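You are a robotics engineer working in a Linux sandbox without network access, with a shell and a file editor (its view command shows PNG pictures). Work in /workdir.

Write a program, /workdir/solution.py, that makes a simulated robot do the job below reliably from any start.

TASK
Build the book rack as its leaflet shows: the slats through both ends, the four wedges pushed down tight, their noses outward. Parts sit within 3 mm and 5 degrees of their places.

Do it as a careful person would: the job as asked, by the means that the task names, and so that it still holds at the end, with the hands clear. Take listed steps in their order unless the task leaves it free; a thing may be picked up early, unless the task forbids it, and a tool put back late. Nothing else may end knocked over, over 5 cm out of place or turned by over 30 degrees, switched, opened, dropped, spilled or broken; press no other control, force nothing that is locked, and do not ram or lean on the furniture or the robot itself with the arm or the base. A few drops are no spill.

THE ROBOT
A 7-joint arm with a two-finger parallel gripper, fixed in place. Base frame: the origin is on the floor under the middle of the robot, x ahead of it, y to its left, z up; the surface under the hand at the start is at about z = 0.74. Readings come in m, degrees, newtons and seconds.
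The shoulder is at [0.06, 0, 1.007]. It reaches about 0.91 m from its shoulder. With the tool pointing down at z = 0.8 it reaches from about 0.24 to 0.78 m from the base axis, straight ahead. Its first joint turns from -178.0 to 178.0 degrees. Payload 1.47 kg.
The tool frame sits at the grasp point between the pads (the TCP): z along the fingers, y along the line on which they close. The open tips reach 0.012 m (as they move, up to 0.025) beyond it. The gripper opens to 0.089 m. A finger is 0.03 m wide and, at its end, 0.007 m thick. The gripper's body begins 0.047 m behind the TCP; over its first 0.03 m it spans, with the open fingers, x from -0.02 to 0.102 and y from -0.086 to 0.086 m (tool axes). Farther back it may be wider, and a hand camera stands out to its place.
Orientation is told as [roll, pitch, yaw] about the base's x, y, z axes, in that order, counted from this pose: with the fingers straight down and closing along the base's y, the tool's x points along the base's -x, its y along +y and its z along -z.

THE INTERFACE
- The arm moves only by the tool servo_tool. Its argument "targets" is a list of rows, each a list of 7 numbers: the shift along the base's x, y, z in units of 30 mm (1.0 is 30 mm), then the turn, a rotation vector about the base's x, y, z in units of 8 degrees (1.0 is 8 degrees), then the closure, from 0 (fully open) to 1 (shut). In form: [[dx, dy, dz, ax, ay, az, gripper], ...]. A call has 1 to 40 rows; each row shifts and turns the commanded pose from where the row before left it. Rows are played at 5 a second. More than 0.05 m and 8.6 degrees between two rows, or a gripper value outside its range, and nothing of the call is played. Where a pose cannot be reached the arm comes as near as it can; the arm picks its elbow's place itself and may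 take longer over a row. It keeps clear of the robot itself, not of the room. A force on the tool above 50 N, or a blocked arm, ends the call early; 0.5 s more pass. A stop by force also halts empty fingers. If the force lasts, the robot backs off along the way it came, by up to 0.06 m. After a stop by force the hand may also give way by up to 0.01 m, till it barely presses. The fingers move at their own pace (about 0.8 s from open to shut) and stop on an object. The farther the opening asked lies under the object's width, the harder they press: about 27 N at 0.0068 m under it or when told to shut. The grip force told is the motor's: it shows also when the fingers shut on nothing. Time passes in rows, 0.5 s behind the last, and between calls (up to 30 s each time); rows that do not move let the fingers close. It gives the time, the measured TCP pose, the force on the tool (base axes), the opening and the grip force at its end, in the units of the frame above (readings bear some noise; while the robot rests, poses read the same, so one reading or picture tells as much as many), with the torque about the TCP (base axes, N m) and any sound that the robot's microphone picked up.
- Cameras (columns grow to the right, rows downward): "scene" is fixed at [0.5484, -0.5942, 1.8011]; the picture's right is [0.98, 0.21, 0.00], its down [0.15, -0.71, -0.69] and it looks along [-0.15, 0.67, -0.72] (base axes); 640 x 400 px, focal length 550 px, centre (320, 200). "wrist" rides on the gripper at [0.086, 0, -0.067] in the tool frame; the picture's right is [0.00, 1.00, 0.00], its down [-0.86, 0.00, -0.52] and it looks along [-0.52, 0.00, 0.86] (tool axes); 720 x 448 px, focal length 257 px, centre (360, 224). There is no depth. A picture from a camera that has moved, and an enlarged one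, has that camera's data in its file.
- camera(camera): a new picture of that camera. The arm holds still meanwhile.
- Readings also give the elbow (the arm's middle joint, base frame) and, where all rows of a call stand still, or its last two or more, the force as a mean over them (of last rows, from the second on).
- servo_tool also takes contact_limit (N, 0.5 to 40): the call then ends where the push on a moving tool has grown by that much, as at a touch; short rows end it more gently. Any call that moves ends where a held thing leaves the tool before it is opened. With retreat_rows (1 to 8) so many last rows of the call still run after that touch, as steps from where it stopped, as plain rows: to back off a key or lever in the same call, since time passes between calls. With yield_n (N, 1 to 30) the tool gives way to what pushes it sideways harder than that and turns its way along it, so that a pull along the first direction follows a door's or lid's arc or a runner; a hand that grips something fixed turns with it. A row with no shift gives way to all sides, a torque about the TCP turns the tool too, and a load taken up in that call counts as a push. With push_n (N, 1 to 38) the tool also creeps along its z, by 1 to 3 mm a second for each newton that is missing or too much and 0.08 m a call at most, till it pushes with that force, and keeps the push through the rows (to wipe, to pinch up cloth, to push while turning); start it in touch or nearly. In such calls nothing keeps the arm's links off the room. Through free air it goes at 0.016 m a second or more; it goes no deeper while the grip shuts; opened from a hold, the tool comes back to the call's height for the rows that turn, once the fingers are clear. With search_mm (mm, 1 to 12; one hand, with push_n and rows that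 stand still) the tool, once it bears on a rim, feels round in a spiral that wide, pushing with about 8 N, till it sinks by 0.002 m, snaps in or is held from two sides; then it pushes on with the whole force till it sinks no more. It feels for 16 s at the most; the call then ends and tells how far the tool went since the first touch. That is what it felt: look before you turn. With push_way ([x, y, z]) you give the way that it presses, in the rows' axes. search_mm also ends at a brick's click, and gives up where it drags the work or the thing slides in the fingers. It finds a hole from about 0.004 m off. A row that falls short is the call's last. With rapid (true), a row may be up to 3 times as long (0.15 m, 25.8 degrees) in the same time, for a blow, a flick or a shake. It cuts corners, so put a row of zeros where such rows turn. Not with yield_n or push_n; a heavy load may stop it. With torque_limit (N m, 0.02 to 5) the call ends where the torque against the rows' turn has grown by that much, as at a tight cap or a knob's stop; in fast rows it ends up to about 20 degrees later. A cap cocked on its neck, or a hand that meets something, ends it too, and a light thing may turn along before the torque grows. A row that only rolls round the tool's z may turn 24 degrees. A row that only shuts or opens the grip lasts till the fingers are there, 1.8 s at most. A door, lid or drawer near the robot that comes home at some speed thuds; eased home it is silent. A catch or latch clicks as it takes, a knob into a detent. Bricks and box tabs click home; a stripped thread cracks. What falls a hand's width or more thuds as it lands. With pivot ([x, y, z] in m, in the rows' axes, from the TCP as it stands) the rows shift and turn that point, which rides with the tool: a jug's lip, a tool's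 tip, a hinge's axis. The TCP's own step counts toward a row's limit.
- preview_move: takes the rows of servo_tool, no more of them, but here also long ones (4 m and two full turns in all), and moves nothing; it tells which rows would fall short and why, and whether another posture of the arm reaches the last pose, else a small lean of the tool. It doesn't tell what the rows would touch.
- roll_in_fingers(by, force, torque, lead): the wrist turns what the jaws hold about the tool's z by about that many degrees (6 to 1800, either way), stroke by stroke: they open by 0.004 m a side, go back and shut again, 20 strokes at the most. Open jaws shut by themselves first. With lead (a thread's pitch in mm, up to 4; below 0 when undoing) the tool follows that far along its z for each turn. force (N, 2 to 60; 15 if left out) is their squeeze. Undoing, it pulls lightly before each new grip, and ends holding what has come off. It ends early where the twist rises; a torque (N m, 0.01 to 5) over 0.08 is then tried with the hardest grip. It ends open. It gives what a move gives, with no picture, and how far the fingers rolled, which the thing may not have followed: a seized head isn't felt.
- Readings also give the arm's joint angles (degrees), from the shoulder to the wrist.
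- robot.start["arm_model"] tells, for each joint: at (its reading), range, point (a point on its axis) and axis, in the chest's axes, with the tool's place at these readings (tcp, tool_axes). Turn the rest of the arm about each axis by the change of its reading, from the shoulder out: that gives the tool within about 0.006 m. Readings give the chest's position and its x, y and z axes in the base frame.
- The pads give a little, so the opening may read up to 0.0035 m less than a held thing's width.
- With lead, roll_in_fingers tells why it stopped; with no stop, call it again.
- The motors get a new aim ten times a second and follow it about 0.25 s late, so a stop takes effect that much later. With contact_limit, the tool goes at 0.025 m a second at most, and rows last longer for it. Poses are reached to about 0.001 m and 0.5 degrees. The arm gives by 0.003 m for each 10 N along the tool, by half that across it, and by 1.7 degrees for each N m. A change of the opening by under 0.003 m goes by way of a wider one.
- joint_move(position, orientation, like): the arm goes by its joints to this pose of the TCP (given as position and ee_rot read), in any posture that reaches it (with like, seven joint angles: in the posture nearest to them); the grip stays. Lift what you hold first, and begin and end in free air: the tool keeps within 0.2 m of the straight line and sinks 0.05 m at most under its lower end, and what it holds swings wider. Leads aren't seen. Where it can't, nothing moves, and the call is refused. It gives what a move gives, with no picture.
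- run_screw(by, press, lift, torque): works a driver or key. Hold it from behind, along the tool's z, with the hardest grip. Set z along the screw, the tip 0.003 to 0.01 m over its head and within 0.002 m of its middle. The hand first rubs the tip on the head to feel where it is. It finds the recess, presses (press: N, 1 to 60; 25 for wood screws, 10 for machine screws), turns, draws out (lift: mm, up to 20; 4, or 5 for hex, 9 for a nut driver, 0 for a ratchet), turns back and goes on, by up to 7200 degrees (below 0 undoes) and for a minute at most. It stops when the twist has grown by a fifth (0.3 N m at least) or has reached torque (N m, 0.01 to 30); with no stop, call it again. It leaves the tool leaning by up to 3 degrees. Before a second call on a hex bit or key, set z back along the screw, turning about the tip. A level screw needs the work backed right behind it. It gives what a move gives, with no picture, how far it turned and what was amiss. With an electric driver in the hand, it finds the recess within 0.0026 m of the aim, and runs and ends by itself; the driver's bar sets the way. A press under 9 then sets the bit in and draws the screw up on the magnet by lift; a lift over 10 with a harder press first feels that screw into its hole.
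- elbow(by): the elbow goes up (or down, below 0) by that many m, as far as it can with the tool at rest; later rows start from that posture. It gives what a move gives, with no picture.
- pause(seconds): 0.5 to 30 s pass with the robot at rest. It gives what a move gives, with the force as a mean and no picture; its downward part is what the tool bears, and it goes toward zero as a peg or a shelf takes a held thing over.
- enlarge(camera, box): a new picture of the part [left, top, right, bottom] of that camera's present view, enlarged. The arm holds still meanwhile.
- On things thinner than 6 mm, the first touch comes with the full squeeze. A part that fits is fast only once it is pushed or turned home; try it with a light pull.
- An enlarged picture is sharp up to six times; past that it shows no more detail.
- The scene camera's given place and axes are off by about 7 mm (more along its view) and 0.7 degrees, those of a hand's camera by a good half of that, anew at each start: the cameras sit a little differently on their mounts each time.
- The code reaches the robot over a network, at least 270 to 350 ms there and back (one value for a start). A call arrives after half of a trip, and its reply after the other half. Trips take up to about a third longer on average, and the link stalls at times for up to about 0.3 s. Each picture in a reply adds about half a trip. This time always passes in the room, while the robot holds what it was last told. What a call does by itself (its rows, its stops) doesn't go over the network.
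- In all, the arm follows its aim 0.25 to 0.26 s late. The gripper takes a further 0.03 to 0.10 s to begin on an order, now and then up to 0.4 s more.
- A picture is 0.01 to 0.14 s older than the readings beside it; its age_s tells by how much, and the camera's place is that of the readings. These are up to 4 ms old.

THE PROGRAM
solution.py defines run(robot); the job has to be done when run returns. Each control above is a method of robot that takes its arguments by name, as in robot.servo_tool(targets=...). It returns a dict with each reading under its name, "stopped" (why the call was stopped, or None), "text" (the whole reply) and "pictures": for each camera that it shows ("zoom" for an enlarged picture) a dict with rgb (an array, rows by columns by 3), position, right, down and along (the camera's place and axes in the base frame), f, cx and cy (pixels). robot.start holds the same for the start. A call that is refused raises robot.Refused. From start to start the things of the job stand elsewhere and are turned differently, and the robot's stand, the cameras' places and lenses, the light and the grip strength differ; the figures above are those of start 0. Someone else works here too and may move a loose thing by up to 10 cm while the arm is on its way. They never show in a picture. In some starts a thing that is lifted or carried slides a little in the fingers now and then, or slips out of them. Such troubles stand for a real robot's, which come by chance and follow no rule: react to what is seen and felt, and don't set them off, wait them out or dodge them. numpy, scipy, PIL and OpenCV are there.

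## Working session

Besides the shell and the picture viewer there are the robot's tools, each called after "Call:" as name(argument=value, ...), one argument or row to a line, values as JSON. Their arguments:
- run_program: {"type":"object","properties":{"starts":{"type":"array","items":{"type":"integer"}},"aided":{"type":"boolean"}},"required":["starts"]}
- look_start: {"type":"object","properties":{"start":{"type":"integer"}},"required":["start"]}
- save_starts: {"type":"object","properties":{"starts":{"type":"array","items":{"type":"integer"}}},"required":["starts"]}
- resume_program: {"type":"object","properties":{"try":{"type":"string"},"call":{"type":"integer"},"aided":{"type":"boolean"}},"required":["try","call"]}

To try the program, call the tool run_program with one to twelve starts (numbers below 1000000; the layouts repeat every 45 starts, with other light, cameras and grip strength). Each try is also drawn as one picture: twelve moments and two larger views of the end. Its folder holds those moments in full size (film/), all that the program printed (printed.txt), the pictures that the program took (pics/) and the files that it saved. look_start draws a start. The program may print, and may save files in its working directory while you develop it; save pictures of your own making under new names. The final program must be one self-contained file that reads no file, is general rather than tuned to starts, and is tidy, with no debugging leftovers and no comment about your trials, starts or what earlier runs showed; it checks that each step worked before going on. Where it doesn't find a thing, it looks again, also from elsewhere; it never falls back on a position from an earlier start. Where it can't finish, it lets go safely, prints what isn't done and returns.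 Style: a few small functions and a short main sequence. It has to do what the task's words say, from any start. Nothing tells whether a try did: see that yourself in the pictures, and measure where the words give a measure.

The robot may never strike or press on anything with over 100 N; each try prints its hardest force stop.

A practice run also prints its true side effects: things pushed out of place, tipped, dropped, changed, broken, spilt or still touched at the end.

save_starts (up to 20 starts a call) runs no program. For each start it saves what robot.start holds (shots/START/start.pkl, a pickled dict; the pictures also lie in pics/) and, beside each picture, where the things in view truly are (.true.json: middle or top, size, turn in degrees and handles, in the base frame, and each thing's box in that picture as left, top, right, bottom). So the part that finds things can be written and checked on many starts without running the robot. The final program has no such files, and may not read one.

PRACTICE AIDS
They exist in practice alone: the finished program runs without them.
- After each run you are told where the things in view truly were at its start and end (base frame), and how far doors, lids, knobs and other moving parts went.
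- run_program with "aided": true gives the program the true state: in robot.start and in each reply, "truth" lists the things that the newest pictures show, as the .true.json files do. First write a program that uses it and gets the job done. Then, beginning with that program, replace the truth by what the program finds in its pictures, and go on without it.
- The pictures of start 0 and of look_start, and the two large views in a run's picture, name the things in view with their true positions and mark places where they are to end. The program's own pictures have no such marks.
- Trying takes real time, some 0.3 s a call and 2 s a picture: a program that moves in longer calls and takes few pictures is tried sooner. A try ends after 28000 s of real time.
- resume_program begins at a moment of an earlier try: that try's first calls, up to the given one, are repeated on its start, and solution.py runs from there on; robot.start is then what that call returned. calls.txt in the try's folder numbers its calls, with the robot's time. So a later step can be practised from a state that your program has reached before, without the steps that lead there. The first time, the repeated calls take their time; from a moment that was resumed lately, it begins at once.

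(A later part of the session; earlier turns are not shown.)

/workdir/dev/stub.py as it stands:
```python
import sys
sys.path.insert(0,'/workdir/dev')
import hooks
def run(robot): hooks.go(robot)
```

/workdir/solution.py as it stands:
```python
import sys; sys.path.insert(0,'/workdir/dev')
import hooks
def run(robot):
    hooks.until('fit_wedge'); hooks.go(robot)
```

```bash
cd /workdir/dev; cat p1_shapes.py p2_vision.py; cat sub.py build.py
```

```text
"""Build the wedged book rack in the leaflet's order: end, slats, wedges, end, wedges.

Parts are found by fitting their known shapes to the edges in wrist pictures.
Lengths are in metres, angles in degrees, poses are 4 x 4 matrices in the base frame.
"""
import contextlib
import itertools

import cv2
import numpy as np
from scipy.optimize import least_squares
from scipy.spatial import ConvexHull, cKDTree
from scipy.spatial.transform import Rotation

TABLE = 0.74
MM = 0.001


# ---------------------------------------------------------------- poses

def pose(xyz=(0, 0, 0), roll=0, pitch=0, yaw=0):
    frame = np.eye(4)
    frame[:3, :3] = Rotation.from_euler("xyz", [roll, pitch, yaw], degrees=True).as_matrix()
    frame[:3, 3] = xyz
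    return frame


def shift(x=0, y=0, z=0):
    return pose((x, y, z))


def twist(six):
    """The small motion given by a shift and a rotation vector."""
    frame = pose(six[:3])
    frame[:3, :3] = Rotation.from_rotvec(six[3:], degrees=True).as_matrix()
    return frame


def untwist(frame):
    return np.r_[frame[:3, 3], Rotation.from_matrix(frame[:3, :3]).as_rotvec(degrees=True)]


def place(frame, points):
    return np.asarray(points) @ frame[:3, :3].T + frame[:3, 3]


def yaw_of(frame):
    return np.degrees(np.arctan2(frame[..., 1, 0], frame[..., 0, 0]))


def levelled(frame):
    return pose(frame[:3, 3], yaw=yaw_of(frame))


def lies_flat(frame):
    """Whether a slat is level, as far as the pictures can tell; they show its pitch better than its roll."""
    return (np.abs(np.degrees(frame[2, :2])) < (0.8, 3)).all()


def both_ways(frame):
    return [frame, frame @ pose(yaw=180)]


def facing_like(frame, other):
    """Of a pose and its half turn, the one that points most like the other."""
    return max(both_ways(frame), key=lambda turned: turned[:3, 0] @ other[:3, 0])


def wrap(angle):
    return (angle + 180) % 360 - 180


def unit(vectors):
    return vectors / (np.linalg.norm(vectors, axis=-1, keepdims=True) + 1e-12)


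inv = np.linalg.inv
norm = np.linalg.norm


# ---------------------------------------------------------------- shapes

SHARP, SMOOTH, OPENING, INLAY = range(4)


class Solid:
    """A union of convex pieces, each given by its corners."""

    def __init__(self, pieces):
        self.hulls = [ConvexHull(piece) for piece in pieces]
        self.planes = [np.unique(hull.equations.round(7), axis=0) for hull in self.hulls]
        self.corners = np.concatenate(pieces)

    def gap(self, points):
        """About how far each point is from the solid; negative inside."""
        return np.min([(points @ p[:, :3].T + p[:, 3]).max(1) for p in self.planes], axis=0)

    def hides(self, eye, points):
        hidden = np.zeros(len(points), bool)
        for p in self.planes:
            rate = (points - eye) @ p[:, :3].T
            cross = -(p[:, :3] @ eye + p[:, 3]) / np.where(rate == 0, 1e-12, rate)
            enter = np.where(rate < 0, cross, 0).max(1)
            hidden |= enter < np.where(rate >= 0, cross, 1).min(1).clip(max=1)
        return hidden

    def filling(self, step):
        points = self.grid(step)
        return points[self.gap(points) < 0]

    def outline(self, step):
        return np.r_[self.corners[::1 + len(self.corners) // 100], self.filling(step)]

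    def grid(self, step, margin=0.0):
        low, high = self.corners.min(0) - margin, self.corners.max(0) + margin
        axes = [np.linspace(a + MM, b - MM, int((b - a) / step) + 2) for a, b in zip(low, high)]
        return np.stack(np.meshgrid(*axes), -1).reshape(-1, 3)


class Shape(Solid):
    """A solid with its colours and with points along its edges and markings."""

    def __init__(self, name, pieces, colours, spacing, marks=(), lowest=-1.0, pinched=1.0):
        """Nothing shows below the level `lowest`; above the level `pinched` only edges along y do."""
        super().__init__(pieces)
        self.name, self.colours = name, colours
        rows = np.concatenate([edge_points(*edge, spacing) for edge in self.hull_edges()])
        points, along, first, second, _ = rows[:, :15].reshape(-1, 5, 3).transpose(1, 0, 2)
        bare = [self.gap(points + 3e-4 * a - 1e-4 * unit(b - a * (a * b).sum(1)[:, None])) > 1e-4
                for a, b in ((first, second), (second, first))]
        shown = (points[:, 2] > lowest) & ((points[:, 2] < pinched) | (np.abs(along[:, 1]) > 0.9))
        rows = np.concatenate([rows[bare[0] & bare[1] & shown]]
                              + [edge_points(*edge, spacing) for mark in marks for edge in mark])
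        self.kind = rows[:, 15]
        self.points, self.along, self.first, self.second, self.inward = (
            rows[:, :15].reshape(-1, 5, 3).transpose(1, 0, 2))
        cloud = self.filling(0.003)
        self.cloud = cloud[cloud[:, 2] > lowest]
        self.middle = self.cloud.mean(0)

    def hull_edges(self):
        for hull in self.hulls:
            normals = hull.equations[:, :3]
            for i, neighbours in enumerate(hull.neighbors):
                for k, j in enumerate(neighbours):
                    bend = normals[i] @ normals[j]
                    if i < j and bend < 0.9999:
                        a, b = hull.points[np.delete(hull.simplices[i], k)]
                        yield (a, b, normals[i], normals[j], -normals[i] - normals[j],
                               SHARP if bend < 0.7 else SMOOTH)


def edge_points(a, b, first, second, inward, kind, spacing):
    count = max(1, round(norm(b - a) / spacing))
    points = a + np.outer((np.arange(count) + 0.5) / count, b - a)
    return np.c_[points, np.tile(np.r_[unit(b - a), first, second, unit(inward), kind], (count, 1))]


def mark(outline, axis, level, kind):
    """The edges of a convex outline drawn on the face at that level of that axis."""
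    corners = np.insert(outline[ConvexHull(outline).vertices], axis, level, axis=1)
    normal = np.eye(3)[axis] * np.sign(level)
    return [(a, b, normal, normal, corners.mean(0) - (a + b) / 2, kind)
            for a, b in zip(corners, np.roll(corners, 1, axis=0))]


def prism(outline, axis, low, high):
    return np.concatenate([np.insert(np.asarray(outline, float), axis, level, axis=1) for level in (low, high)])


def rectangle(a, b):
    return np.array([[u, v] for u in a for v in b], float)


def block(half_x, half_y, low, high):
    return prism(rectangle((-half_x, half_x), (-half_y, half_y)), 2, low, high)


def arc(centre, radius, angles):
    angles = np.radians(angles)
    return np.asarray(centre) + radius * np.c_[np.cos(angles), np.sin(angles)]


END_HALF = 9 * MM           # half the thickness of an end
END_TOP = 124 * MM
MORTISE_Y, MORTISE_Z = 33 * MM, 45 * MM
SHOULDER, SLAT_TIP, SLAT_HALF = 80 * MM, 135 * MM, 6 * MM
HOLE_OUTER = 112.3 * MM     # the wall of a slat's hole on which the wedge bears
WEDGE_LENGTH = 64 * MM
WEDGE_TIP = (5 * MM, 0, -WEDGE_LENGTH)
HOLDER_HOLES = np.array([-82.5, -27.5, 27.5, 82.5]) * MM

WALNUT, CREAM, GREY, GREEN = [(0.47, 0.06)], [(0.28, 0.1)], [(0.15, -0.145)], [(0.0, 0.0)]
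ORANGE, OAK = [(0.6, 0.26), (0.75, 0.36), (0.9, 0.46)], [(0.44, 0.37)]


def end_shape():
    """Origin on the table under the middle; x through the plate, z up."""
    hub, oval = np.array([0, 60]), np.array([1.04, 1])
    outlines = [rectangle((-67.4, 67.4), (8, 60)), arc((0, 0), 61, np.arange(-10, 191, 20)) * oval + hub]
    outlines += [arc(arc((0, 0), 50.1, [a])[0] * oval + hub, 15, a + np.arange(-60, 61, 20)) for a in range(0, 181, 20)]
    pieces = [prism(outline * MM, 0, -END_HALF, END_HALF) for outline in outlines]
    foot = np.array([(-44.8, 0.4), (44.8, 0.4), (44.8, 6.7), (12, 16.3), (-12, 16.3), (-44.8, 6.7)]) * MM
    pieces += [prism(foot, 1, side * 47.3 * MM, side * 64.7 * MM) for side in (-1, 1)]
    marks = []
    for face in (-1, 1):
        for a in range(20, 161, 20):
            petal = np.r_[arc(arc(hub, 11.2, [a])[0], 1.1, [a - 97, a + 97]),
                          arc(arc(hub, 50, [a])[0], 6.1, a + np.linspace(-97, 97, 7))]
            marks.append(mark(petal * MM, 0, face * (END_HALF + 0.15 * MM), INLAY))
        for side in (-1, 1):
            mortise = rectangle((-15.2, 15.2), (-6.05, 6.05)) * MM + (side * MORTISE_Y, MORTISE_Z)
            marks.append(mark(mortise, 0, face * END_HALF, OPENING))
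    return Shape("an end", pieces, WALNUT, 4 * MM, marks)


def slat_shape():
    """Origin in the middle; x along the slat, z through its thickness."""
    pieces = [block(SHOULDER, 0.021, -SLAT_HALF, SLAT_HALF)]
    marks = []
    for side in (-1, 1):
        pieces.append(np.r_[prism(rectangle((-15, 15), (-6, 6)) * MM, 0, side * 0.07, side * 0.125),
                            prism(rectangle((-10.3, 10.3), (-2, 2)) * MM, 0, side * 0.13, side * SLAT_TIP)])
        hole = rectangle((side * 0.096, side * HOLE_OUTER), (-6.5 * MM, 6.5 * MM))
        marks += [mark(hole, 2, face * SLAT_HALF, OPENING) for face in (-1, 1)]
    return Shape("a slat", pieces, ORANGE, 3 * MM, marks)


def wedge_shape(**hidden):
    """Origin at the top of the flat back; x towards the nose, z up."""
    shank = np.array([(0, 0), (16.3, 0), (16.3, -17), (10.7, -62), (9.4, -63.8), (1.2, -63.8), (0, -62)]) * MM
    nose = arc((16.3, -8.4), 8.4, np.linspace(-90, 90, 10)) * MM
    pieces = [prism(outline, 1, -6 * MM, 6 * MM) for outline in (shank, nose)]
    return Shape("a wedge", pieces, CREAM, 1.5 * MM, **hidden)


def holder_shape():
    """The bar in whose holes the wedges wait. Origin on its top; y along it."""
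    marks = [mark(rectangle((-7, 7), (-6.5, 6.5)) * MM + (0, y), 2, 1e-6, OPENING) for y in HOLDER_HOLES]
    return Shape("the wedges' holder", [block(0.0192, 0.1068, -0.03, 0)], OAK, 4 * MM, marks)


def fingertip(opening):
    """How far the fingers reach beyond the TCP."""
    return 0.025 - 2.75 * (opening - 0.02) ** 2


def hand_solid(opening, camera=True):
    """Fingers, links, body and camera, in the tool frame."""
    tip, face = fingertip(opening), opening / 2
    pieces = [prism(rectangle((-0.021, 0.104 if camera else 0.025), (-0.045, 0.045)), 2, -0.047, -0.1),
              prism(rectangle((-0.075, 0.05), (-0.05, 0.05)), 2, -0.085, -0.3)]
    finger = np.array([(0, 0), (7.5, 0), (12, -18), (12, -50), (0, -50)]) * MM + (face, tip)
    links = np.r_[np.array([(3, -41), (14, -41), (43, -75)]) * MM + (face, tip), [(face + 0.043, -0.08), (0.005, -0.08)]]
    for side in (-1, 1):
        pieces += [prism(finger * (side, 1), 0, -0.0155, 0.0155), prism(links * (side, 1), 0, -0.019, 0.019)]
    return Solid(pieces)


END, SLAT, WEDGE, HOLDER = end_shape(), slat_shape(), wedge_shape(), holder_shape()
WEDGE_HEAD, HELD_WEDGE = wedge_shape(lowest=-0.031), wedge_shape(pinched=-0.04)
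SLAT_BOARD = Shape("the slats' board", [block(0.09, 0.15, 0, 0.009)], GREY, 6 * MM)
RAILS = Shape("the rails", [block(0.075, 0.005, 0.009, 0.021) + (0, y, 0) for y in (-0.06, 0.06)], OAK, 6 * MM)
WEDGE_BOARD = Shape("the wedges' board", [block(0.1, 0.14, -0.039, -0.03) + (-0.062, 0.0175, 0)], GREY, 6 * MM)


# ---------------------------------------------------------------- vision

def log_colour(rgb):
    return np.log(rgb.astype(np.float32) + 6)


def chroma(colour):
    return np.stack([colour[..., 0] - colour[..., 1], colour[..., 1] - colour[..., 2]], -1)


def table_tint(rgb):
    """The chroma of the green table top; all colours are told relative to it."""
    tints = chroma(log_colour(cv2.blur(rgb, (5, 5)))).reshape(-1, 2)
    return np.median(tints[(tints[:, 0] < -0.1) & (tints[:, 1] > 0)], axis=0)


def camera_pose(picture):
    frame = pose(picture["position"])
    frame[:3, :3] = Rotation.from_matrix(np.c_[picture["right"], picture["down"], picture["along"]]).as_matrix()
    return frame


class Lens:
    """What is learnt about a camera: the error of its told pose, and its colour cast."""

    def __init__(self, tint=(0, 0)):
        self.error, self.tint, self.calibrated = np.eye(4), tint, False


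class View:
    """A picture, with the (solid, pose) pairs that are known to stand in the way."""

    def __init__(self, picture, lens, tool=None, blockers=()):
        self.lens, self.tool, self.blockers = lens, tool, list(blockers)
        self.told = camera_pose(picture)
        self.rgb, self.f = picture["rgb"], picture["f"]
        self.centre = np.array([picture["cx"], picture["cy"]]) - 0.5

    @property
    def camera(self):
        return self.told @ self.lens.error

    def project(self, points):
        local = place(inv(self.camera), points)
        return self.f * local[..., :2] / local[..., 2:].clip(0.01) + self.centre

    def shows(self, points, border=4):
        pixels = self.project(points)
        shown = ((pixels > border) & (pixels < np.array(self.rgb.shape[1::-1]) - border)).all(1)
        for solid, frame in self.blockers:
            shown &= ~solid.hides(place(inv(frame), self.camera[:3, 3]), place(inv(frame), points))
        return shown

    def mask(self, things, level):
        """An image that is 1 where a piece of those (solid, pose) pairs shows that rises above the level."""
        image = np.zeros(self.rgb.shape[:2], np.uint8)
        for corners in (place(frame, hull.points) for solid, frame in things for hull in solid.hulls):
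            if corners[:, 2].max() > level:
                cv2.fillConvexPoly(image, cv2.convexHull(np.int32(self.project(corners).round())), 1)
        return np.float32(cv2.dilate(image, np.ones((5, 5))))

    def sample(self, image, points):
        """What an image of this view holds at an array of points; 0 outside it."""
        return cv2.remap(image, np.float32(self.project(points)), None, cv2.INTER_LINEAR)

    def likeness(self, colour, colours):
        """From 0 to 1: how well each colour agrees with one of those."""
        tint = chroma(colour) - self.lens.tint
        return np.max([np.exp(-((tint - c) ** 2).sum(-1) / (2 * 0.11 ** 2)) for c in colours], axis=0)


class Profiles:
    """The edge strength along short lines across each edge point of a shape that a view shows."""
    HALF = 12

    def __init__(self, shape, frame, view, reach, blockers):
        eye = place(inv(frame), view.camera[:3, 3])
        sight = unit(eye - shape.points)
        facing = np.array([(sight * normal).sum(1) for normal in (shape.first, shape.second)])
        rim = (facing.max(0) > 0) & (facing.min(0) <= 0.02)
        inner = (facing.min(0) > 0.15) & (shape.kind != SMOOTH)
        chosen = np.flatnonzero((rim & (shape.kind <= SMOOTH)) | inner)
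        chosen = chosen[~shape.hides(eye, shape.points[chosen] + 0.6 * MM * sight[chosen])]
        chosen = chosen[view.shows(place(frame, shape.points[chosen]))]
        for solid, other in blockers:
            local = inv(other) @ frame
            chosen = chosen[~solid.hides(place(local, eye), place(local, shape.points[chosen] + MM * sight[chosen]))]
        self.view, self.points = view, shape.points[chosen]
        self.pixels = view.project(place(frame, self.points))
        along, inward = (view.project(place(frame, self.points + 1e-4 * way[chosen])) - self.pixels
                         for way in (shape.along, shape.inward))
        self.normal = unit(along)[:, ::-1] * (1, -1)
        self.normal *= np.where((self.normal * inward).sum(1) > 0, -1, 1)[:, None]
        self.scale = view.f / max(place(inv(view.camera) @ frame, shape.middle)[2], 0.07)
        self.step = max(0.6, reach * self.scale / self.HALF)
        self.rim, self.kind = rim[chosen], shape.kind[chosen]
        self.strength = self.measure(shape) if len(chosen) else np.zeros((0, 2 * self.HALF + 1))

    def measure(self, shape):
        image = cv2.GaussianBlur(self.view.rgb.astype(np.float32), (0, 0), 0.6 * self.step)
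        out = self.normal[:, None] * (np.arange(-self.HALF - 2, self.HALF + 3) * self.step)[:, None]
        side = self.normal[:, None, ::-1] * (1, -1) * max(1.5, self.step)
        colour = np.mean([cv2.remap(image, np.float32(self.pixels[:, None] + out + k * side), None,
                                    cv2.INTER_LINEAR, borderMode=cv2.BORDER_REPLICATE) for k in (-1, 0, 1)], axis=0)
        logs = log_colour(colour)
        change = (colour[:, 3:-1] - colour[:, 1:-3]) / (6 + (colour[:, 4:] + colour[:, :-4]) / 2)
        light = change.mean(-1)
        strength = np.hypot(light, 2 * norm(change - light[..., None], axis=-1))
        like = self.view.likeness(logs, shape.colours)
        inside, outside = like[:, :-4], like[:, 4:]
        weight = np.where(self.rim[:, None], 0.1 + np.sqrt(inside) * (1 - 0.8 * outside),
                          0.1 + 0.6 * np.sqrt(np.maximum(inside, outside)))
        strength *= np.where(self.kind[:, None] == INLAY, light < 0, weight)
        return strength / (strength + 0.1)

    def offsets(self, frame):
        """Where the points lie on their lines, in steps, with the shape at that pose."""
        return ((self.view.project(place(frame, self.points)) - self.pixels) * self.normal).sum(1) / self.step

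    def peaks(self, near, width):
        """The strongest edge near those offsets, and how strong it is."""
        s = self.strength
        steps = np.arange(1 - self.HALF, self.HALF)
        summit = (s[:, 1:-1] >= s[:, :-2]) & (s[:, 1:-1] >= s[:, 2:])
        value = s[:, 1:-1] * summit * np.exp(-0.5 * ((steps - near[:, None]) / width) ** 2)
        rows, best = np.arange(len(s)), value.argmax(1)
        a, b, c = (1 / (1 - s[rows, best + k]) for k in range(3))
        return steps[best] + np.clip((a - c) / (2 * (a - 2 * b + c) - 1e-9), -0.5, 0.5), value[rows, best]


class Fit:
    """The pose, near a guess, at which a shape's edges best agree with some views.

    spread tells how far the guess may be off: in mm along, and in degrees about, the axes of `about`.
    score is the mean strength of the edges where the shape then has them.
    """

    def __init__(self, shape, guess, views, spread, about=None, blockers=()):
        self.shape, self.guess = shape, guess
        self.about = guess if about is None else about
        self.spread = np.array(spread) * [MM, MM, MM, 1, 1, 1]
        self.off, self.score, self.lines = np.zeros(6), 0.0, []
        size = norm(place(inv(self.about) @ guess, shape.cloud[::7]), axis=1).mean()
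        reach = 2.5 * max(self.spread[:3].max(), np.radians(self.spread[3:].max()) * size)
        share, random = 1.0, np.random.default_rng(0)
        for _ in range(6):
            self.lines = [Profiles(shape, self.pose, view, reach * share, blockers) for view in views]
            self.lines = [line for line in self.lines if len(line.points) >= 8]
            if not self.lines:
                return
            self.improve(share, random)
            share = max(share / 2.2, 0.8 * MM / reach)
        self.edges = [line.peaks(line.offsets(self.pose), 1.2 + 0.25 * MM * line.scale / line.step)
                      for line in self.lines]
        self.score = np.concatenate([value for _, value in self.edges]).mean()

    @property
    def pose(self):
        return self.posed(self.off)

    def posed(self, off):
        return self.about @ twist(off * self.spread) @ inv(self.about) @ self.guess

    def improve(self, share, random):
        """A random search over the profiles, then weighted least squares on the nearest edges."""
        slope = np.concatenate([np.array([line.offsets(self.posed(self.off + 0.01 * axis)) * 100
                                          for axis in np.eye(6)]).T for line in self.lines])
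        strength = np.pad(np.concatenate([line.strength for line in self.lines]), ((0, 0), (1, 1)))
        rows, step = np.arange(len(slope))[:, None], np.zeros(6)
        for scatter in share * np.array([1.0, 0.6, 0.35, 0.2]):
            trials = np.r_[[step], step + scatter * random.standard_normal((500, 6))]
            columns = np.rint(slope @ trials.T + Profiles.HALF + 1).astype(int).clip(0, 2 * Profiles.HALF + 2)
            step = trials[np.argmax(strength[rows, columns].mean(0) - 0.002 * ((self.off + trials) ** 2).sum(1))]
        splits = np.cumsum([len(line.points) for line in self.lines])[:-1]
        for width in (2.0, 1.5, 1.5):
            near = slope @ step
            found, value = np.concatenate([line.peaks(part, width) for line, part
                                           in zip(self.lines, np.split(near, splits))], axis=1)
            weighted = slope.T * 0.3 * value ** 2 / (1 + (found - near) ** 2)
            step = np.linalg.solve(weighted @ slope + np.eye(6), weighted @ found - self.off)
        self.off = self.off + step


def best_fit(fits, least=0.33, enough=0.45):
    """The first of some fits that is good enough, else the one that is clearly best and will do, else None."""
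    best = None
    for fit in fits:
        if fit.score > (best.score + 0.02 if best else least):
            best = fit
        if fit.score > enough:
            break
    return best


def calibrate(lens, fits):
    """Find the camera's error from single-view fits of one thing that was seen from several sides."""
    def residuals(x):
        lens.error = twist(x[:6] * scale)
        parts = [x[:6] / [5, 5, 8, 0.5, 0.5, 0.5], x[6:] / 20]
        for fit in fits:
            line, (found, value) = fit.lines[0], fit.edges[0]
            misses = (line.offsets(first @ twist(x[6:] * scale)) - found) * line.step / line.scale
            parts.append(misses / (0.3 * MM) * value * 4 / norm(value))
        return np.concatenate(parts)

    scale, first = np.array([MM, MM, MM, 1, 1, 1]), fits[0].pose
    x = least_squares(residuals, np.r_[untwist(lens.error) / scale, np.zeros(6)], loss="soft_l1", f_scale=0.5).x
    lens.error = twist(x[:6] * scale)
    return first @ twist(x[6:] * scale)
def sub(fn,a,b,n=1):
    fn='/workdir/dev/'+fn
    s=open(fn).read(); assert s.count(a)==n,(fn,a,s.count(a)); open(fn,'w').write(s.replace(a,b))
def between(fn,a,b,new):
    fn='/workdir/dev/'+fn
    s=open(fn).read(); i=s.index(a); j=s.index(b,i); open(fn,'w').write(s[:i]+new+s[j:])
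import glob
src=''.join(open(f).read() for f in sorted(glob.glob('/workdir/dev/p[0-9]_*.py')))
open('/workdir/dev/core.py','w').write(src)
```

```bash
cd /workdir/dev; python3 build.py; cp stub.py ../solution.py; cp core.py /tmp/core_039.py
```

```text
(no output)
```

Call:
run_program(
  starts=[45,47,54,59,61,62,63,64,50,52,60,48],
)

```text
start 45: the program ran to its end; ended at 918 s after 359 calls; force stops 0; side effects: none; picture: runs/039_start45/film.png
truly, at the start (base frame, m): rack end middle [0.343, 0.425, 0.802], turned 143.0 degrees; rack end middle [0.633, 0.235, 0.807], turned 41.0 degrees; slat middle [0.137, 0.558, 0.767], turned 55.0 degrees; slat middle [0.205, 0.51, 0.767], turned 55.0 degrees; wedge middle [0.565, 0.005, 0.782], turned -51.0 degrees; wedge middle [0.608, 0.04, 0.782], turned -51.0 degrees; wedge middle [0.651, 0.075, 0.782], turned -51.0 degrees; wedge middle [0.694, 0.109, 0.782], turned -51.0 degrees; wedge board middle [0.601, 0.121, 0.759], turned -51.0 degrees
truly, at the end (base frame, m): rack end middle [0.398, 0.214, 0.802], turned 97.0 degrees; rack end middle [0.633, 0.235, 0.807], turned 41.0 degrees; slat middle [0.356, 0.299, 0.783], turned 96.0 degrees; slat middle [0.419, 0.307, 0.783], turned 97.0 degrees; wedge middle [0.565, 0.005, 0.782], turned -51.0 degrees; wedge middle [0.608, 0.04, 0.782], turned -51.0 degrees; wedge middle [0.651, 0.075, 0.782], turned -51.0 degrees; wedge middle [0.694, 0.109, 0.782], turned -51.0 degrees; slat board middle [0.171, 0.534, 0.75], turned -35.0 degrees; duster middle [-0.045, 0.661, 0.758], its own corners [[-0.045, 0.749, 0.741], [0.067, 0.693, 0.753], [-0.091, 0.529, 0.741], [-0.149, 0.707, 0.741]], 34% lying open; orange t-shirt middle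 [0.116, 0.79, 0.783], its own corners (two of the hem, then the upper outer ends) [[0.189, 0.731, 0.744], [0.097, 0.786, 0.742], [0.263, 0.825, 0.752], [0.115, 0.698, 0.741]], the middle of its top edge [0.062, 0.892, 0.744], 12% lying open; book rack leaflet middle [0.53, 0.646, 0.873], turned -50.0 degrees
the first wedge: the fingers missed a wedge
the first wedge: a wedge is not where it was
the first wedge: a wedge is not to be seen
the first wedge: a wedge is not where it was
the first wedge: a wedge is not where it was
Not done: the first wedge, the second wedge, the second end, the third wedge, the fourth wedge, tightening the wedges

start 47: the program ran to its end; ended at 858 s after 419 calls; force stops 0; side effects: none; picture: runs/039_start47/film.png
truly, at the start (base frame, m): rack end middle [0.329, 0.512, 0.802], turned -45.0 degrees; rack end middle [0.434, 0.382, 0.802], turned 39.0 degrees; slat middle [0.055, 0.638, 0.767], turned 45.0 degrees; slat middle [0.15, 0.487, 0.746], turned 49.0 degrees; wedge middle [0.521, 0.027, 0.782], turned -40.0 degrees; wedge middle [0.557, 0.069, 0.782], turned -40.0 degrees; wedge middle [0.592, 0.111, 0.782], turned -40.0 degrees; wedge middle [0.628, 0.153, 0.782], turned -40.0 degrees; wedge board middle [0.535, 0.147, 0.759], turned -40.0 degrees
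truly, at the end (base frame, m): rack end middle [0.458, 0.362, 0.802], turned 24.0 degrees; rack end middle [0.296, 0.289, 0.802], turned 24.0 degrees; slat middle [0.363, 0.356, 0.785], turned 24.0 degrees; slat middle [0.39, 0.296, 0.785], turned 24.0 degrees; wedge middle [0.29, 0.25, 0.793], turned -156.0 degrees; wedge middle [0.262, 0.31, 0.793], turned -156.0 degrees; wedge middle [0.464, 0.401, 0.793], turned 24.0 degrees; wedge middle [0.491, 0.341, 0.793], turned 24.0 degrees; wedge board middle [0.534, 0.147, 0.759], turned -40.0 degrees; book rack leaflet middle [0.483, 0.751, 0.873], turned -38.0 degrees
The rack is built.

start 54: the program ran to its end; ended at 962 s after 446 calls; force stops 0; side effects: none; picture: runs/039_start54/film.png
truly, at the start (base frame, m): rack end middle [0.195, 0.466, 0.802], turned 49.0 degrees; rack end middle [0.416, 0.379, 0.802], turned -148.0 degrees; slat middle [0.093, 0.682, 0.767], turned 46.0 degrees; slat middle [0.154, 0.624, 0.767], turned 46.0 degrees; wedge middle [0.542, 0.109, 0.782], turned -46.0 degrees; wedge middle [0.581, 0.147, 0.782], turned -46.0 degrees; wedge middle [0.621, 0.185, 0.782], turned -46.0 degrees; wedge middle [0.66, 0.223, 0.782], turned -46.0 degrees; slat board middle [0.123, 0.653, 0.75], turned -44.0 degrees
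truly, at the end (base frame, m): rack end middle [0.388, 0.521, 0.802], turned -47.0 degrees; rack end middle [0.509, 0.391, 0.802], turned -47.0 degrees; slat middle [0.424, 0.433, 0.785], turned 133.0 degrees; slat middle [0.473, 0.478, 0.785], turned 133.0 degrees; wedge middle [0.548, 0.397, 0.793], turned -47.0 degrees; wedge middle [0.499, 0.352, 0.793], turned -47.0 degrees; wedge middle [0.35, 0.515, 0.793], turned 133.0 degrees; wedge middle [0.398, 0.559, 0.793], turned 133.0 degrees; book rack leaflet middle [0.493, 0.723, 0.873], turned -48.0 degrees; slat board middle [0.123, 0.653, 0.75], turned -44.0 degrees
The rack is built.

start 59: the program ran to its end; ended at 863 s after 415 calls; force stops 0; side effects: none; picture: runs/039_start59/film.png
truly, at the start (base frame, m): rack end middle [0.299, 0.319, 0.802], turned -46.0 degrees; rack end middle [0.41, 0.223, 0.802], turned 53.0 degrees; slat middle [0.219, 0.488, 0.746], turned -131.0 degrees; slat middle [0.156, 0.555, 0.767], turned 43.0 degrees; wedge middle [0.568, 0.033, 0.782], turned -49.0 degrees; wedge middle [0.61, 0.069, 0.782], turned -49.0 degrees; wedge middle [0.651, 0.105, 0.782], turned -49.0 degrees; wedge middle [0.693, 0.141, 0.782], turned -49.0 degrees; book rack leaflet middle [0.553, 0.634, 0.873], turned -52.0 degrees
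truly, at the end (base frame, m): rack end middle [0.502, 0.394, 0.802], turned -46.0 degrees; rack end middle [0.38, 0.523, 0.802], turned 134.0 degrees; slat middle [0.417, 0.436, 0.785], turned 133.0 degrees; slat middle [0.465, 0.481, 0.785], turned 134.0 degrees; wedge middle [0.341, 0.516, 0.793], turned 134.0 degrees; wedge middle [0.389, 0.561, 0.793], turned 134.0 degrees; wedge middle [0.541, 0.401, 0.793], turned -47.0 degrees; wedge middle [0.493, 0.356, 0.793], turned -46.0 degrees; book rack leaflet middle [0.553, 0.634, 0.873], turned -52.0 degrees; wedge board middle [0.6, 0.151, 0.759], turned -49.0 degrees
The rack is built.

start 61: the program ran to its end; ended at 864 s after 405 calls; force stops 0; side effects: none; picture: runs/039_start61/film.png
truly, at the start (base frame, m): rack end middle [0.349, 0.523, 0.802], turned 61.0 degrees; rack end middle [0.528, 0.426, 0.802], turned 96.0 degrees; slat middle [0.113, 0.63, 0.767], turned 44.0 degrees; slat middle [0.254, 0.315, 0.746], turned 108.0 degrees; wedge middle [0.579, 0.034, 0.782], turned -49.0 degrees; wedge middle [0.62, 0.07, 0.782], turned -49.0 degrees; wedge middle [0.662, 0.106, 0.782], turned -49.0 degrees; wedge middle [0.703, 0.142, 0.782], turned -49.0 degrees
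truly, at the end (base frame, m): rack end middle [0.491, 0.383, 0.802], turned 62.0 degrees; rack end middle [0.407, 0.226, 0.802], turned 62.0 degrees; slat middle [0.42, 0.32, 0.785], turned 62.0 degrees; slat middle [0.478, 0.289, 0.785], turned 62.0 degrees; wedge middle [0.426, 0.192, 0.793], turned -118.0 degrees; wedge middle [0.368, 0.222, 0.793], turned -118.0 degrees; wedge middle [0.472, 0.417, 0.793], turned 62.0 degrees; wedge middle [0.53, 0.386, 0.793], turned 62.0 degrees; book rack leaflet middle [0.614, 0.678, 0.873], turned -36.0 degrees; wedge board middle [0.609, 0.151, 0.759], turned -49.0 degrees
The rack is built.

start 62: the program ran to its end; ended at 873 s after 418 calls; force stops 0; side effects: none; picture: runs/039_start62/film.png
truly, at the start (base frame, m): rack end middle [0.377, 0.424, 0.802], turned 123.0 degrees; rack end middle [0.404, 0.219, 0.811], turned -133.0 degrees; slat middle [0.066, 0.594, 0.767], turned 71.0 degrees; slat middle [0.146, 0.567, 0.767], turned 71.0 degrees; wedge middle [0.443, 0.095, 0.782], turned -51.0 degrees; wedge middle [0.486, 0.13, 0.782], turned -51.0 degrees; wedge middle [0.528, 0.164, 0.782], turned -51.0 degrees; wedge middle [0.571, 0.199, 0.782], turned -51.0 degrees; slat board middle [0.106, 0.58, 0.75], turned -19.0 degrees
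truly, at the end (base frame, m): rack end middle [0.25, 0.428, 0.802], turned -172.0 degrees; rack end middle [0.426, 0.455, 0.802], turned -172.0 degrees; slat middle [0.333, 0.474, 0.785], turned 8.0 degrees; slat middle [0.342, 0.409, 0.785], turned 8.0 degrees; wedge middle [0.233, 0.392, 0.793], turned -172.0 degrees; wedge middle [0.224, 0.457, 0.793], turned -172.0 degrees; wedge middle [0.442, 0.49, 0.793], turned 8.0 degrees; wedge middle [0.451, 0.426, 0.793], turned 8.0 degrees; wedge board middle [0.477, 0.211, 0.759], turned -51.0 degrees; book rack leaflet middle [0.448, 0.768, 0.873], turned -51.0 degrees
The rack is built.

start 63: the program ran to its end; ended at 1486 s after 652 calls; force stops 0; side effects: none; picture: runs/039_start63/film.png
truly, at the start (base frame, m): rack end middle [0.488, 0.451, 0.802], turned 165.0 degrees; rack end middle [0.594, 0.309, 0.811], turned -5.0 degrees; slat middle [0.204, 0.467, 0.746], turned 34.0 degrees; slat middle [0.118, 0.595, 0.767], turned 48.0 degrees; wedge middle [0.549, 0.097, 0.782], turned -42.0 degrees; wedge middle [0.586, 0.138, 0.782], turned -42.0 degrees; wedge middle [0.622, 0.179, 0.782], turned -42.0 degrees; wedge middle [0.659, 0.22, 0.782], turned -42.0 degrees; wedge board middle [0.565, 0.216, 0.759], turned -42.0 degrees
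truly, at the end (base frame, m): rack end middle [0.337, 0.234, 0.802], turned -104.0 degrees; rack end middle [0.382, 0.406, 0.802], turned 76.0 degrees; slat middle [0.392, 0.312, 0.785], turned 76.0 degrees; slat middle [0.327, 0.328, 0.785], turned 76.0 degrees; wedge middle [0.364, 0.205, 0.794], turned -104.0 degrees; wedge middle [0.3, 0.221, 0.793], turned -104.0 degrees; wedge middle [0.354, 0.435, 0.794], turned 76.0 degrees; wedge middle [0.419, 0.419, 0.794], turned 76.0 degrees; book rack leaflet middle [0.581, 0.654, 0.873], turned -46.0 degrees; wedge board middle [0.565, 0.217, 0.759], turned -42.0 degrees
the second end: an end is not where it was
the fourth wedge: a wedge is not in the fingers as it was
the fourth wedge: the hand cannot get at a wedge
the fourth wedge: a wedge is not where it was
The rack is built.

start 64: the program ran to its end; ended at 924 s after 438 calls; force stops 0; side effects: none; picture: runs/039_start64/film.png
truly, at the start (base frame, m): rack end middle [0.355, 0.41, 0.802], turned -125.0 degrees; rack end middle [0.452, 0.145, 0.807], turned 158.0 degrees; slat middle [0.15, 0.6, 0.767], turned 45.0 degrees; slat middle [0.28, 0.322, 0.746], turned -38.0 degrees; wedge middle [0.61, 0.036, 0.782], turned -41.0 degrees; wedge middle [0.646, 0.077, 0.782], turned -41.0 degrees; wedge middle [0.682, 0.118, 0.782], turned -41.0 degrees; wedge middle [0.719, 0.16, 0.782], turned -41.0 degrees; wedge board middle [0.625, 0.155, 0.759], turned -41.0 degrees
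truly, at the end (base frame, m): rack end middle [0.553, 0.337, 0.802], turned -39.0 degrees; rack end middle [0.414, 0.448, 0.802], turned -39.0 degrees; slat middle [0.463, 0.367, 0.785], turned 141.0 degrees; slat middle [0.504, 0.418, 0.785], turned -39.0 degrees; wedge middle [0.377, 0.436, 0.793], turned 141.0 degrees; wedge middle [0.418, 0.487, 0.793], turned 141.0 degrees; book rack leaflet middle [0.602, 0.684, 0.873], turned -47.0 degrees; slat board middle [0.18, 0.571, 0.75], turned -45.0 degrees
the second slat: it slipped out of the fingers
The rack is built.

start 50: the program ran to its end; ended at 952 s after 416 calls; force stops 0; side effects: none; picture: runs/039_start50/film.png
truly, at the start (base frame, m): rack end middle [0.332, 0.45, 0.802], turned -64.0 degrees; rack end middle [0.426, 0.254, 0.802], turned -95.0 degrees; slat middle [0.179, 0.6, 0.767], turned 45.0 degrees; slat middle [0.239, 0.541, 0.767], turned 45.0 degrees; wedge middle [0.64, 0.057, 0.782], turned -50.0 degrees; wedge middle [0.682, 0.092, 0.782], turned -50.0 degrees; wedge middle [0.724, 0.127, 0.782], turned -50.0 degrees; wedge middle [0.766, 0.163, 0.782], turned -50.0 degrees
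truly, at the end (base frame, m): rack end middle [0.393, 0.505, 0.802], turned -32.0 degrees; rack end middle [0.545, 0.411, 0.802], turned -32.0 degrees; slat middle [0.486, 0.486, 0.785], turned -32.0 degrees; slat middle [0.452, 0.43, 0.785], turned -32.0 degrees; wedge middle [0.358, 0.488, 0.793], turned 148.0 degrees; wedge middle [0.58, 0.428, 0.793], turned -32.0 degrees; wedge middle [0.545, 0.371, 0.793], turned -32.0 degrees; wedge board middle [0.676, 0.174, 0.759], turned -50.0 degrees; book rack leaflet middle [0.659, 0.667, 0.873], turned -50.0 degrees
The rack is built.

start 52: the program ran to its end; ended at 898 s after 433 calls; force stops 0; side effects: none; picture: runs/039_start52/film.png
truly, at the start (base frame, m): rack end middle [0.511, 0.421, 0.802], turned 62.0 degrees; rack end middle [0.502, 0.133, 0.807], turned -114.0 degrees; slat middle [0.205, 0.593, 0.767], turned 44.0 degrees; slat middle [0.283, 0.449, 0.746], turned -136.0 degrees; wedge middle [0.638, -0.028, 0.782], turned -43.0 degrees; wedge middle [0.676, 0.012, 0.782], turned -43.0 degrees; wedge middle [0.713, 0.053, 0.782], turned -43.0 degrees; wedge middle [0.751, 0.093, 0.782], turned -43.0 degrees; slat board middle [0.234, 0.563, 0.75], turned -46.0 degrees
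truly, at the end (base frame, m): rack end middle [0.445, 0.48, 0.802], turned 134.0 degrees; rack end middle [0.57, 0.353, 0.802], turned -46.0 degrees; slat middle [0.484, 0.394, 0.785], turned -46.0 degrees; slat middle [0.531, 0.44, 0.785], turned 134.0 degrees; wedge middle [0.608, 0.361, 0.793], turned -46.0 degrees; wedge middle [0.561, 0.315, 0.793], turned -46.0 degrees; book rack leaflet middle [0.685, 0.588, 0.873], turned -52.0 degrees; wedge board middle [0.657, 0.093, 0.759], turned -42.0 degrees
the first slat: the hand cannot get at a slat
The rack is built.

start 60: the program ran to its end; ended at 897 s after 437 calls; force stops 0; side effects: none; picture: runs/039_start60/film.png
truly, at the start (base frame, m): rack end middle [0.415, 0.313, 0.802], turned -22.0 degrees; rack end middle [0.49, 0.104, 0.811], turned 173.0 degrees; slat middle [0.08, 0.602, 0.767], turned 45.0 degrees; slat middle [0.235, 0.54, 0.753], turned -101.0 degrees; wedge middle [0.568, 0.037, 0.782], turned -37.0 degrees; wedge middle [0.601, 0.081, 0.782], turned -37.0 degrees; wedge middle [0.634, 0.125, 0.782], turned -37.0 degrees; wedge middle [0.668, 0.168, 0.782], turned -37.0 degrees; wedge board middle [0.575, 0.158, 0.759], turned -37.0 degrees
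truly, at the end (base frame, m): rack end middle [0.328, 0.245, 0.802], turned -96.0 degrees; rack end middle [0.348, 0.422, 0.802], turned -96.0 degrees; slat middle [0.305, 0.337, 0.785], turned 84.0 degrees; slat middle [0.371, 0.33, 0.785], turned -96.0 degrees; wedge middle [0.358, 0.22, 0.793], turned -96.0 degrees; wedge middle [0.293, 0.227, 0.793], turned -96.0 degrees; wedge middle [0.317, 0.447, 0.793], turned 84.0 degrees; wedge middle [0.383, 0.439, 0.793], turned 84.0 degrees; book rack leaflet middle [0.591, 0.603, 0.873], turned -43.0 degrees; slat board middle [0.109, 0.572, 0.75], turned -45.0 degrees; wedge board middle [0.574, 0.158, 0.759], turned -37.0 degrees
The rack is built.

start 48: the program ran to its end; ended at 986 s after 477 calls; force stops 0; side effects: none; picture: runs/039_start48/film.png
truly, at the start (base frame, m): rack end middle [0.384, 0.406, 0.802], turned -109.0 degrees; rack end middle [0.647, 0.273, 0.807], turned 176.0 degrees; slat middle [0.237, 0.629, 0.767], turned 47.0 degrees; slat middle [0.299, 0.572, 0.767], turned 47.0 degrees; wedge middle [0.643, 0.042, 0.782], turned -49.0 degrees; wedge middle [0.684, 0.078, 0.782], turned -49.0 degrees; wedge middle [0.726, 0.114, 0.782], turned -49.0 degrees; wedge middle [0.767, 0.15, 0.782], turned -49.0 degrees
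truly, at the end (base frame, m): rack end middle [0.465, 0.25, 0.802], turned -89.0 degrees; slat middle [0.43, 0.339, 0.785], turned 91.0 degrees; slat middle [0.496, 0.34, 0.785], turned 91.0 degrees; wedge middle [0.497, 0.229, 0.793], turned -89.0 degrees; wedge middle [0.432, 0.229, 0.793], turned -89.0 degrees; wedge middle [0.648, 0.048, 0.792], turned 41.0 degrees; wedge middle [0.769, 0.151, 0.782], turned -48.0 degrees; wedge board middle [0.676, 0.158, 0.759], turned -48.0 degrees
the second wedge: it slipped out of the fingers
the third wedge: it slipped out of the fingers
the third wedge: a wedge is not where it was
the third wedge: a wedge is not where it was
the third wedge: a wedge is not where it was
the third wedge: a wedge is not where it was
Not done: the third wedge, the fourth wedge, tightening the wedges
```

```bash
cd /workdir/runs/039_start45; grep -n "fit_wedge" log.txt | head -2; awk '/> fit_wedge/{p=1} p' log.txt | cut -c1-220 | head -90
```

```text
115:> fit_wedge 0 -1 c164
174:> fit_wedge 0 -1 c208
> fit_wedge 0 -1 c164
   route z 1090..1090..918 goal [ 434.6 185.7 885.6 -263.1 -0.  0. ] turn -128 bend 0
   fit 38 an end 0.76 off [ 0.4 0.2 -0.2 0. -0.1 0. ] pose [397.8 213.9 741.4 0. -0.1 96.9]
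   fit 39 a wedge 0.28 off [ 0.1 -0.2 -0.5 -0.2 -0. -0.1] pose [431.5 208.6 825.6 -0.2 0.1 -83.3]
   fit 40 a wedge 0.23 off [-0.7 -0.4 2.9 0. 0. -0.1] pose [431.3 209.4 839.1 -0. 0.1 -83.2]
   fit 41 a wedge 0.21 off [-0.1 -0.5 0.2 0.1 -0. -0.1] pose [431.2 208.8 846.4 0.1 0.1 -83.2]
 > retrieve_wedge c168
  > find_fallen_wedge c168
   route z 918..921..921 goal [-143.8 543.4 884.6 -119.9 15.  0. ] turn 143 bend 0
   route z 921..921..921 goal [-135.1 546.6 884.6 -19.9 15.  0. ] turn 100 bend 0
   fit 42 a wedge 0.19 off [-9.3 0.4 -2.8 -0.5 -4.1 -5.5] pose [-170.7 551.7 745.5 -90.7 -5.5 52.2]
   fit 43 a wedge 0.15 off [ 4.1 1.6 -0.6 -0.2 -3. -6.1] pose [-157.5 569.7 747.5 89.6 6.1 -135. ]
   fit 44 a wedge 0.34 off [ 8.3 -3.4 -2.4 -3. 0.2 -3.6] pose [-161.3 562.6 748.3 84.7 -86.4 -129.7]
   fit 45 a wedge 0.24 off [ 0.8 7.4 0.2 1.3 0.5 -6.1] pose [-164.6 560.2 765.6 -21. 74.3 114.9]
   fit 46 a wedge 0.13 off [ -5.9 -0.4 -0.6 -2.5 -12.5 4.5] pose [-111.5 541.8 746.3 -92.  4.7 -119.6]
   fit 47 a wedge 0.16 off [-3.5 -0.3 0.3 0.2 -3. 3.1] pose [-128.5 521.5 745.6 90.2 -3.1 45. ]
   fit 48 a wedge 0.27 off [ 7.8 6.2 0.7 -3. -0.4 3.5] pose [-124.3 525.6 747.8 -97.3 -86.5 -127.7]
   fit 49 a wedge 0.32 off [ 1. -7.3 3.9 3.6 8. 3. ] pose [-124.1 523.9 766.3 27.7 82.2 -17.5]
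   route z 921..921..921 goal [-127.9 527.5 884.6 -120.9 15.  0. ] turn -101 bend 0
   route z 921..921..921 goal [-119.1 530.5 884.6 -20.9 15. -0. ] turn 100 bend 0
   fit 50 a wedge 0.19 off [-9.2 0.2 -2.5 -0.7 -4. -4.8] pose [-154.8 536. 745.7 -90.8 -4.7 52.1]
   fit 51 a wedge 0.12 off [ 3.9 1.8 0.3 1.6 -2.6 -6.7] pose [-142. 554.3 747.7 91.4 6.7 -134.5]
   fit 52 a wedge 0.30 off [ 0.7 -4.9 -2.4 -2.9 -0.6 -5.1] pose [-146.3 545.5 740.7 95.5 -84.9 -140.5]
   fit 53 a wedge 0.31 off [-0.8 4.2 0.7 2.4 7.9 -3.9] pose [-146.5 546.6 767.2 -25.3 82.1 109.9]
   fit 54 a wedge 0.25 off [ 0.2 8.1 -3.1 -0.8 -4. -13.9] pose [-101.5 522.8 737.8 -91.3 -13.9 -127.8]
   fit 55 a wedge 0.23 off [-3. 0.1 -4.4 -2.2 -3.1 3.3] pose [-115.7 509. 746. 87.8 -3.4 45. ]
   fit 56 a wedge 0.27 off [ 8.8 5.9 -0.6 -3.1 -0.1 3.3] pose [-109.1 510.6 748.8 -94.1 -86.7 -130.9]
   fit 57 a wedge 0.26 off [-0.6 -6.8 2.3 3.5 7.6 2.4] pose [-109.2 509.5 767.5 22.8 82.1 -22.3]
   route z 921..921..921 goal [-167.7 567.4 884.6 -118.6 15.  0. ] turn -98 bend 0
   route z 921..939..929 goal [-159. 570.8 884.6 -18.6 15.  0. ] turn 100 bend 0
   fit 58 a wedge 0.19 off [-9.1 0.4 -1.4 -0.6 -4.1 -5. ] pose [-195.6 576.7 745.5 -90.8 -5. 52.2]
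   fit 59 a wedge 0.25 off [ 7.8 1.6 -0.3 0.4 -3. -5.8] pose [-184.2 591.1 747.5 90.2 5.9 -134.9]
   fit 60 a wedge 0.30 off [ 0.9 -4.8 -1.7 -3. -0.4 -5.8] pose [-186.7 586.1 740.9 92.3 -84.2 -137.3]
   fit 61 a wedge 0.31 off [ 0. 7.4 0.3 1.3 -0.3 -6.5] pose [-188.5 584.2 766.3 -21.2 73.5 114.6]
   fit 62 a wedge 0.13 off [-3.5 -2.2 -4.8 5.1 -5.4 -1.4] pose [-140.2 566.8 748.1 -84.9 -1.7 -126.6]
   fit 63 a wedge 0.22 off [-3.4 -0.5 0.4 3.8 -2.9 3.9] pose [-152.4 545.6 745.4 93.9 -3.8 45. ]
   fit 64 a wedge 0.33 off [ 8. 6.1 0.4 -3. 0.1 3.8] pose [-148.5 549.9 748. -90.2 -86.2 -134.8]
   fit 65 a wedge 0.26 off [ 0.6 -7.3 3.4 3.6 7.3 3.1] pose [-148.5 548.3 766.7 26.8 81.6 -18.4]
   route z 929..929..921 goal [ 222.5 561.6 891.1 -156.6 15.  0. ] turn -138 bend 40
   route z 921..921..921 goal [231.4 558.9 891.1 -56.6 15. -0. ] turn 100 bend 0
   fit 66 a wedge 0.33 off [ 6.5 0. -1.8 0.1 -0.9 11.7] pose [206.5 577.2 766.7 -89.8 11.7 54.9]
   fit 67 a wedge 0.38 off [ 1. -7.7 -1. 0.1 1. 2.8] pose [ 211.4 585.3 759.1 90.1 -2.8 -125. ]
   fit 68 a wedge 0.38 off [-1.1 2.7 -0.6 0.9 -0.6 12.1] pose [208.2 581.6 759.7 -92.2 -77.8 57.1]
   fit 69 a wedge 0.39 off [ 2.6 -8. -2.4 2.3 0.6 12.3] pose [ 213.8 584.1 784.1 41.5 70.9 -175.2]
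   fit 70 a wedge 0.32 off [-1.8 0.8 -1.3 1. -1. -9.9] pose [ 254.9 557.2 765.9 -89.1 -9.9 -125.1]
   fit 71 a wedge 0.28 off [-1.1 -0.5 0. -4.6 -6.1 -2.6] pose [244.3 540.3 766.3 85.2 2.4 47.8]
   fit 72 a wedge 0.43 off [ 3.1 -3.9 -1.8 0.9 -0.4 -5.5] pose [250.7 552.3 764. 94.4 -84.5 50.5]
   fit 73 a wedge 0.44 off [ 0.3 6.1 -0.9 -2.2 1.9 -5.1] pose [251.2 554.6 786.7 -23. 75.9 -57.5]
   route z 921..933..933 goal [ 639.4 61.4 933.1 -174. 10.  0. ] turn -117 bend 0
   fit 74 the wedges' holder 0.57 off [-0.5 0.5 0. 0. -0. 0. ] pose [627.1 60.8 780.7 -0. -0.1 -51. ]
  > pick a wedge [250.7 552.3 764. 94.4 -84.5 50.5] c186
   route z 933..933..923 goal [249.5 554.6 852.9 -35.2 45. 0. ] turn 139 bend 0
   fit 75 a wedge 0.53 off [ 0. -0.2 0. 0. -0. 4.6] pose [250.9 552.5 764. 115.8 -89. 29.1]
PRINT the first wedge: the fingers missed a wedge
> let_go the fingers missed a wedge c193
> look_around 1 c195
   survey end 0.62 end 0.67 holder 0.61 board 0.70 | t446
   ends [398. 213.7 741.5 0. 0. 96.8] [ 636.4 231. 746.6 4.8 -0. -138.9] slats wedges 3
> straighten_rack c208
> fit_wedge 0 -1 c208
   route z 1090..1090..918 goal [ 434.5 185.8 885.6 -263.2 -0.  0. ] turn -128 bend 0
   fit 76 an end 0.77 off [ 0.4 0.1 -0.2 0. -0.1 -0. ] pose [397.8 214.1 741.4 0. -0.1 96.8]
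   fit 77 a wedge 0.29 off [ 0.1 -0.2 -0.4 -0. -0. -0. ] pose [431.6 208.8 825.7 -0. 0.1 -83.2]
   fit 78 a wedge 0.24 off [-0.2 -0.2 0.4 0.3 -0. -0.2] pose [431.6 209. 836.5 0.3 0.1 -83.4]
   fit 79 a wedge 0.21 off [-0.1 -0.3 0.5 -0. 0.1 -0.2] pose [431.5 208.9 846.6 -0.1 0.2 -83.3]
 > retrieve_wedge c212
  > find_fallen_wedge c212
   route z 918..921..921 goal [-143.8 551.5 893.6 -120.2 15.  0. ] turn 143 bend 0
   route z 921..921..921 goal [-135.1 554.6 893.6 -20.2 15. -0. ] turn 100 bend 0
   fit 80 a wedge 0.25 off [ 4.6 0.3 -3.6 0.3 3. 10. ] pose [-160.8 569.5 745.6 -89.9 10. 45. ]
   fit 81 a wedge 0.17 off [ -5.6 -3.8 -4.5 -0.1 -10. 8.5] pose [-148.1 582.2 742.1 90.6 -8.5 -142.1]
   fit 82 a wedge 0.25 off [-0.6 1. -1.2 -3.1 -0.2 12.3] pose [-159.3 574.7 739.4 -92.4 -77.7 47.4]
   fit 83 a wedge 0.21 off [ 3.2 -6.1 -0.8 6. 2. 12. ] pose [-155.3 578. 763. 46.7 71.8 -179.7]
   fit 84 a wedge 0.19 off [-3.1 3.9 -1.3 -0.5 -4.1 -8.5] pose [-113.9 548.1 742. -90.8 -8.4 -127.8]
   fit 85 a wedge 0.23 off [ 2. -0.9 -0.1 0.2 -3. -9.1] pose [-125.2 533.9 745. 90.  9.1 45. ]
   fit 86 a wedge 0.25 off [ -0.7 1.8 0.5 -2.8 -1. -12.2] pose [-121.6 537. 739.3 93.2 -77.8 42. ]
   fit 87 a wedge 0.33 off [ 8.2 2.3 0.8 0.3 7.6 -13.5] pose [-118.5 539.8 758.6 -60.2 74.8 -104.3]
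   route z 921..921..921 goal [ 190.5 585.3 891.1 -153. 15.  0. ] turn -133 bend 0
   route z 921..921..921 goal [199.6 583.2 891.1 -53. 15. 0. ] turn 100 bend 0
   fit 88 a wedge 0.33 off [ -0.7 1.4 -1.2 -0.7 -0.8 -10.6] pose [ 222.2 580.3 765.2 -90.8 -10.6 -125.1]
   fit 89 a wedge 0.34 off [ 6.3 -0.6 3.8 0.3 0.9 -11.6] pose [219.6 568.1 766. 90.4 11.6 54.9]
   fit 90 a wedge 0.45 off [ 2.1 -2.7 -0.9 0.9 -0.4 -4.6] pose [218.6 574.9 762.8 94.9 -85.4 50. ]
   fit 91 a wedge 0.33 off [ 1.5 8. -3.2 -4.2 0.3 -12.5] pose [218.7 581.4 784.7 -42.8 70.4 -76.2]
   fit 92 a wedge 0.24 off [-2.9 2.6 -1.8 1. -8. -0.5] pose [168.9 593.6 763.9 -89. -0.6 62. ]
   fit 93 a wedge 0.29 off [ 0.1 -1.1 -1.5 -1.2 0.8 10.6] pose [ 180.2 609.9 765.4 88.7 -10.6 -125.1]
   fit 94 a wedge 0.36 off [-1. 1.6 -1.9 0.8 -0.7 12.6] pose [176.6 604.1 759.7 -92.6 -77.4 57.5]
   fit 95 a wedge 0.42 off [ 0.7 -3.8 0.5 0.3 1.3 4.7] pose [177.4 606.2 786.5 18.7 75.5 163.1]
   route z 921..933..933 goal [ 639.6 61.4 932.7 -174. 10.  0. ] turn -121 bend 0
   fit 96 the wedges' holder 0.56 off [-0.7 0.2 0.2 0. 0. 0. ] pose [627. 60.7 780.5 -0. -0.1 -51. ]
  > pick a wedge [218.6 574.9 762.8 94.9 -85.4 50. ] c222
```

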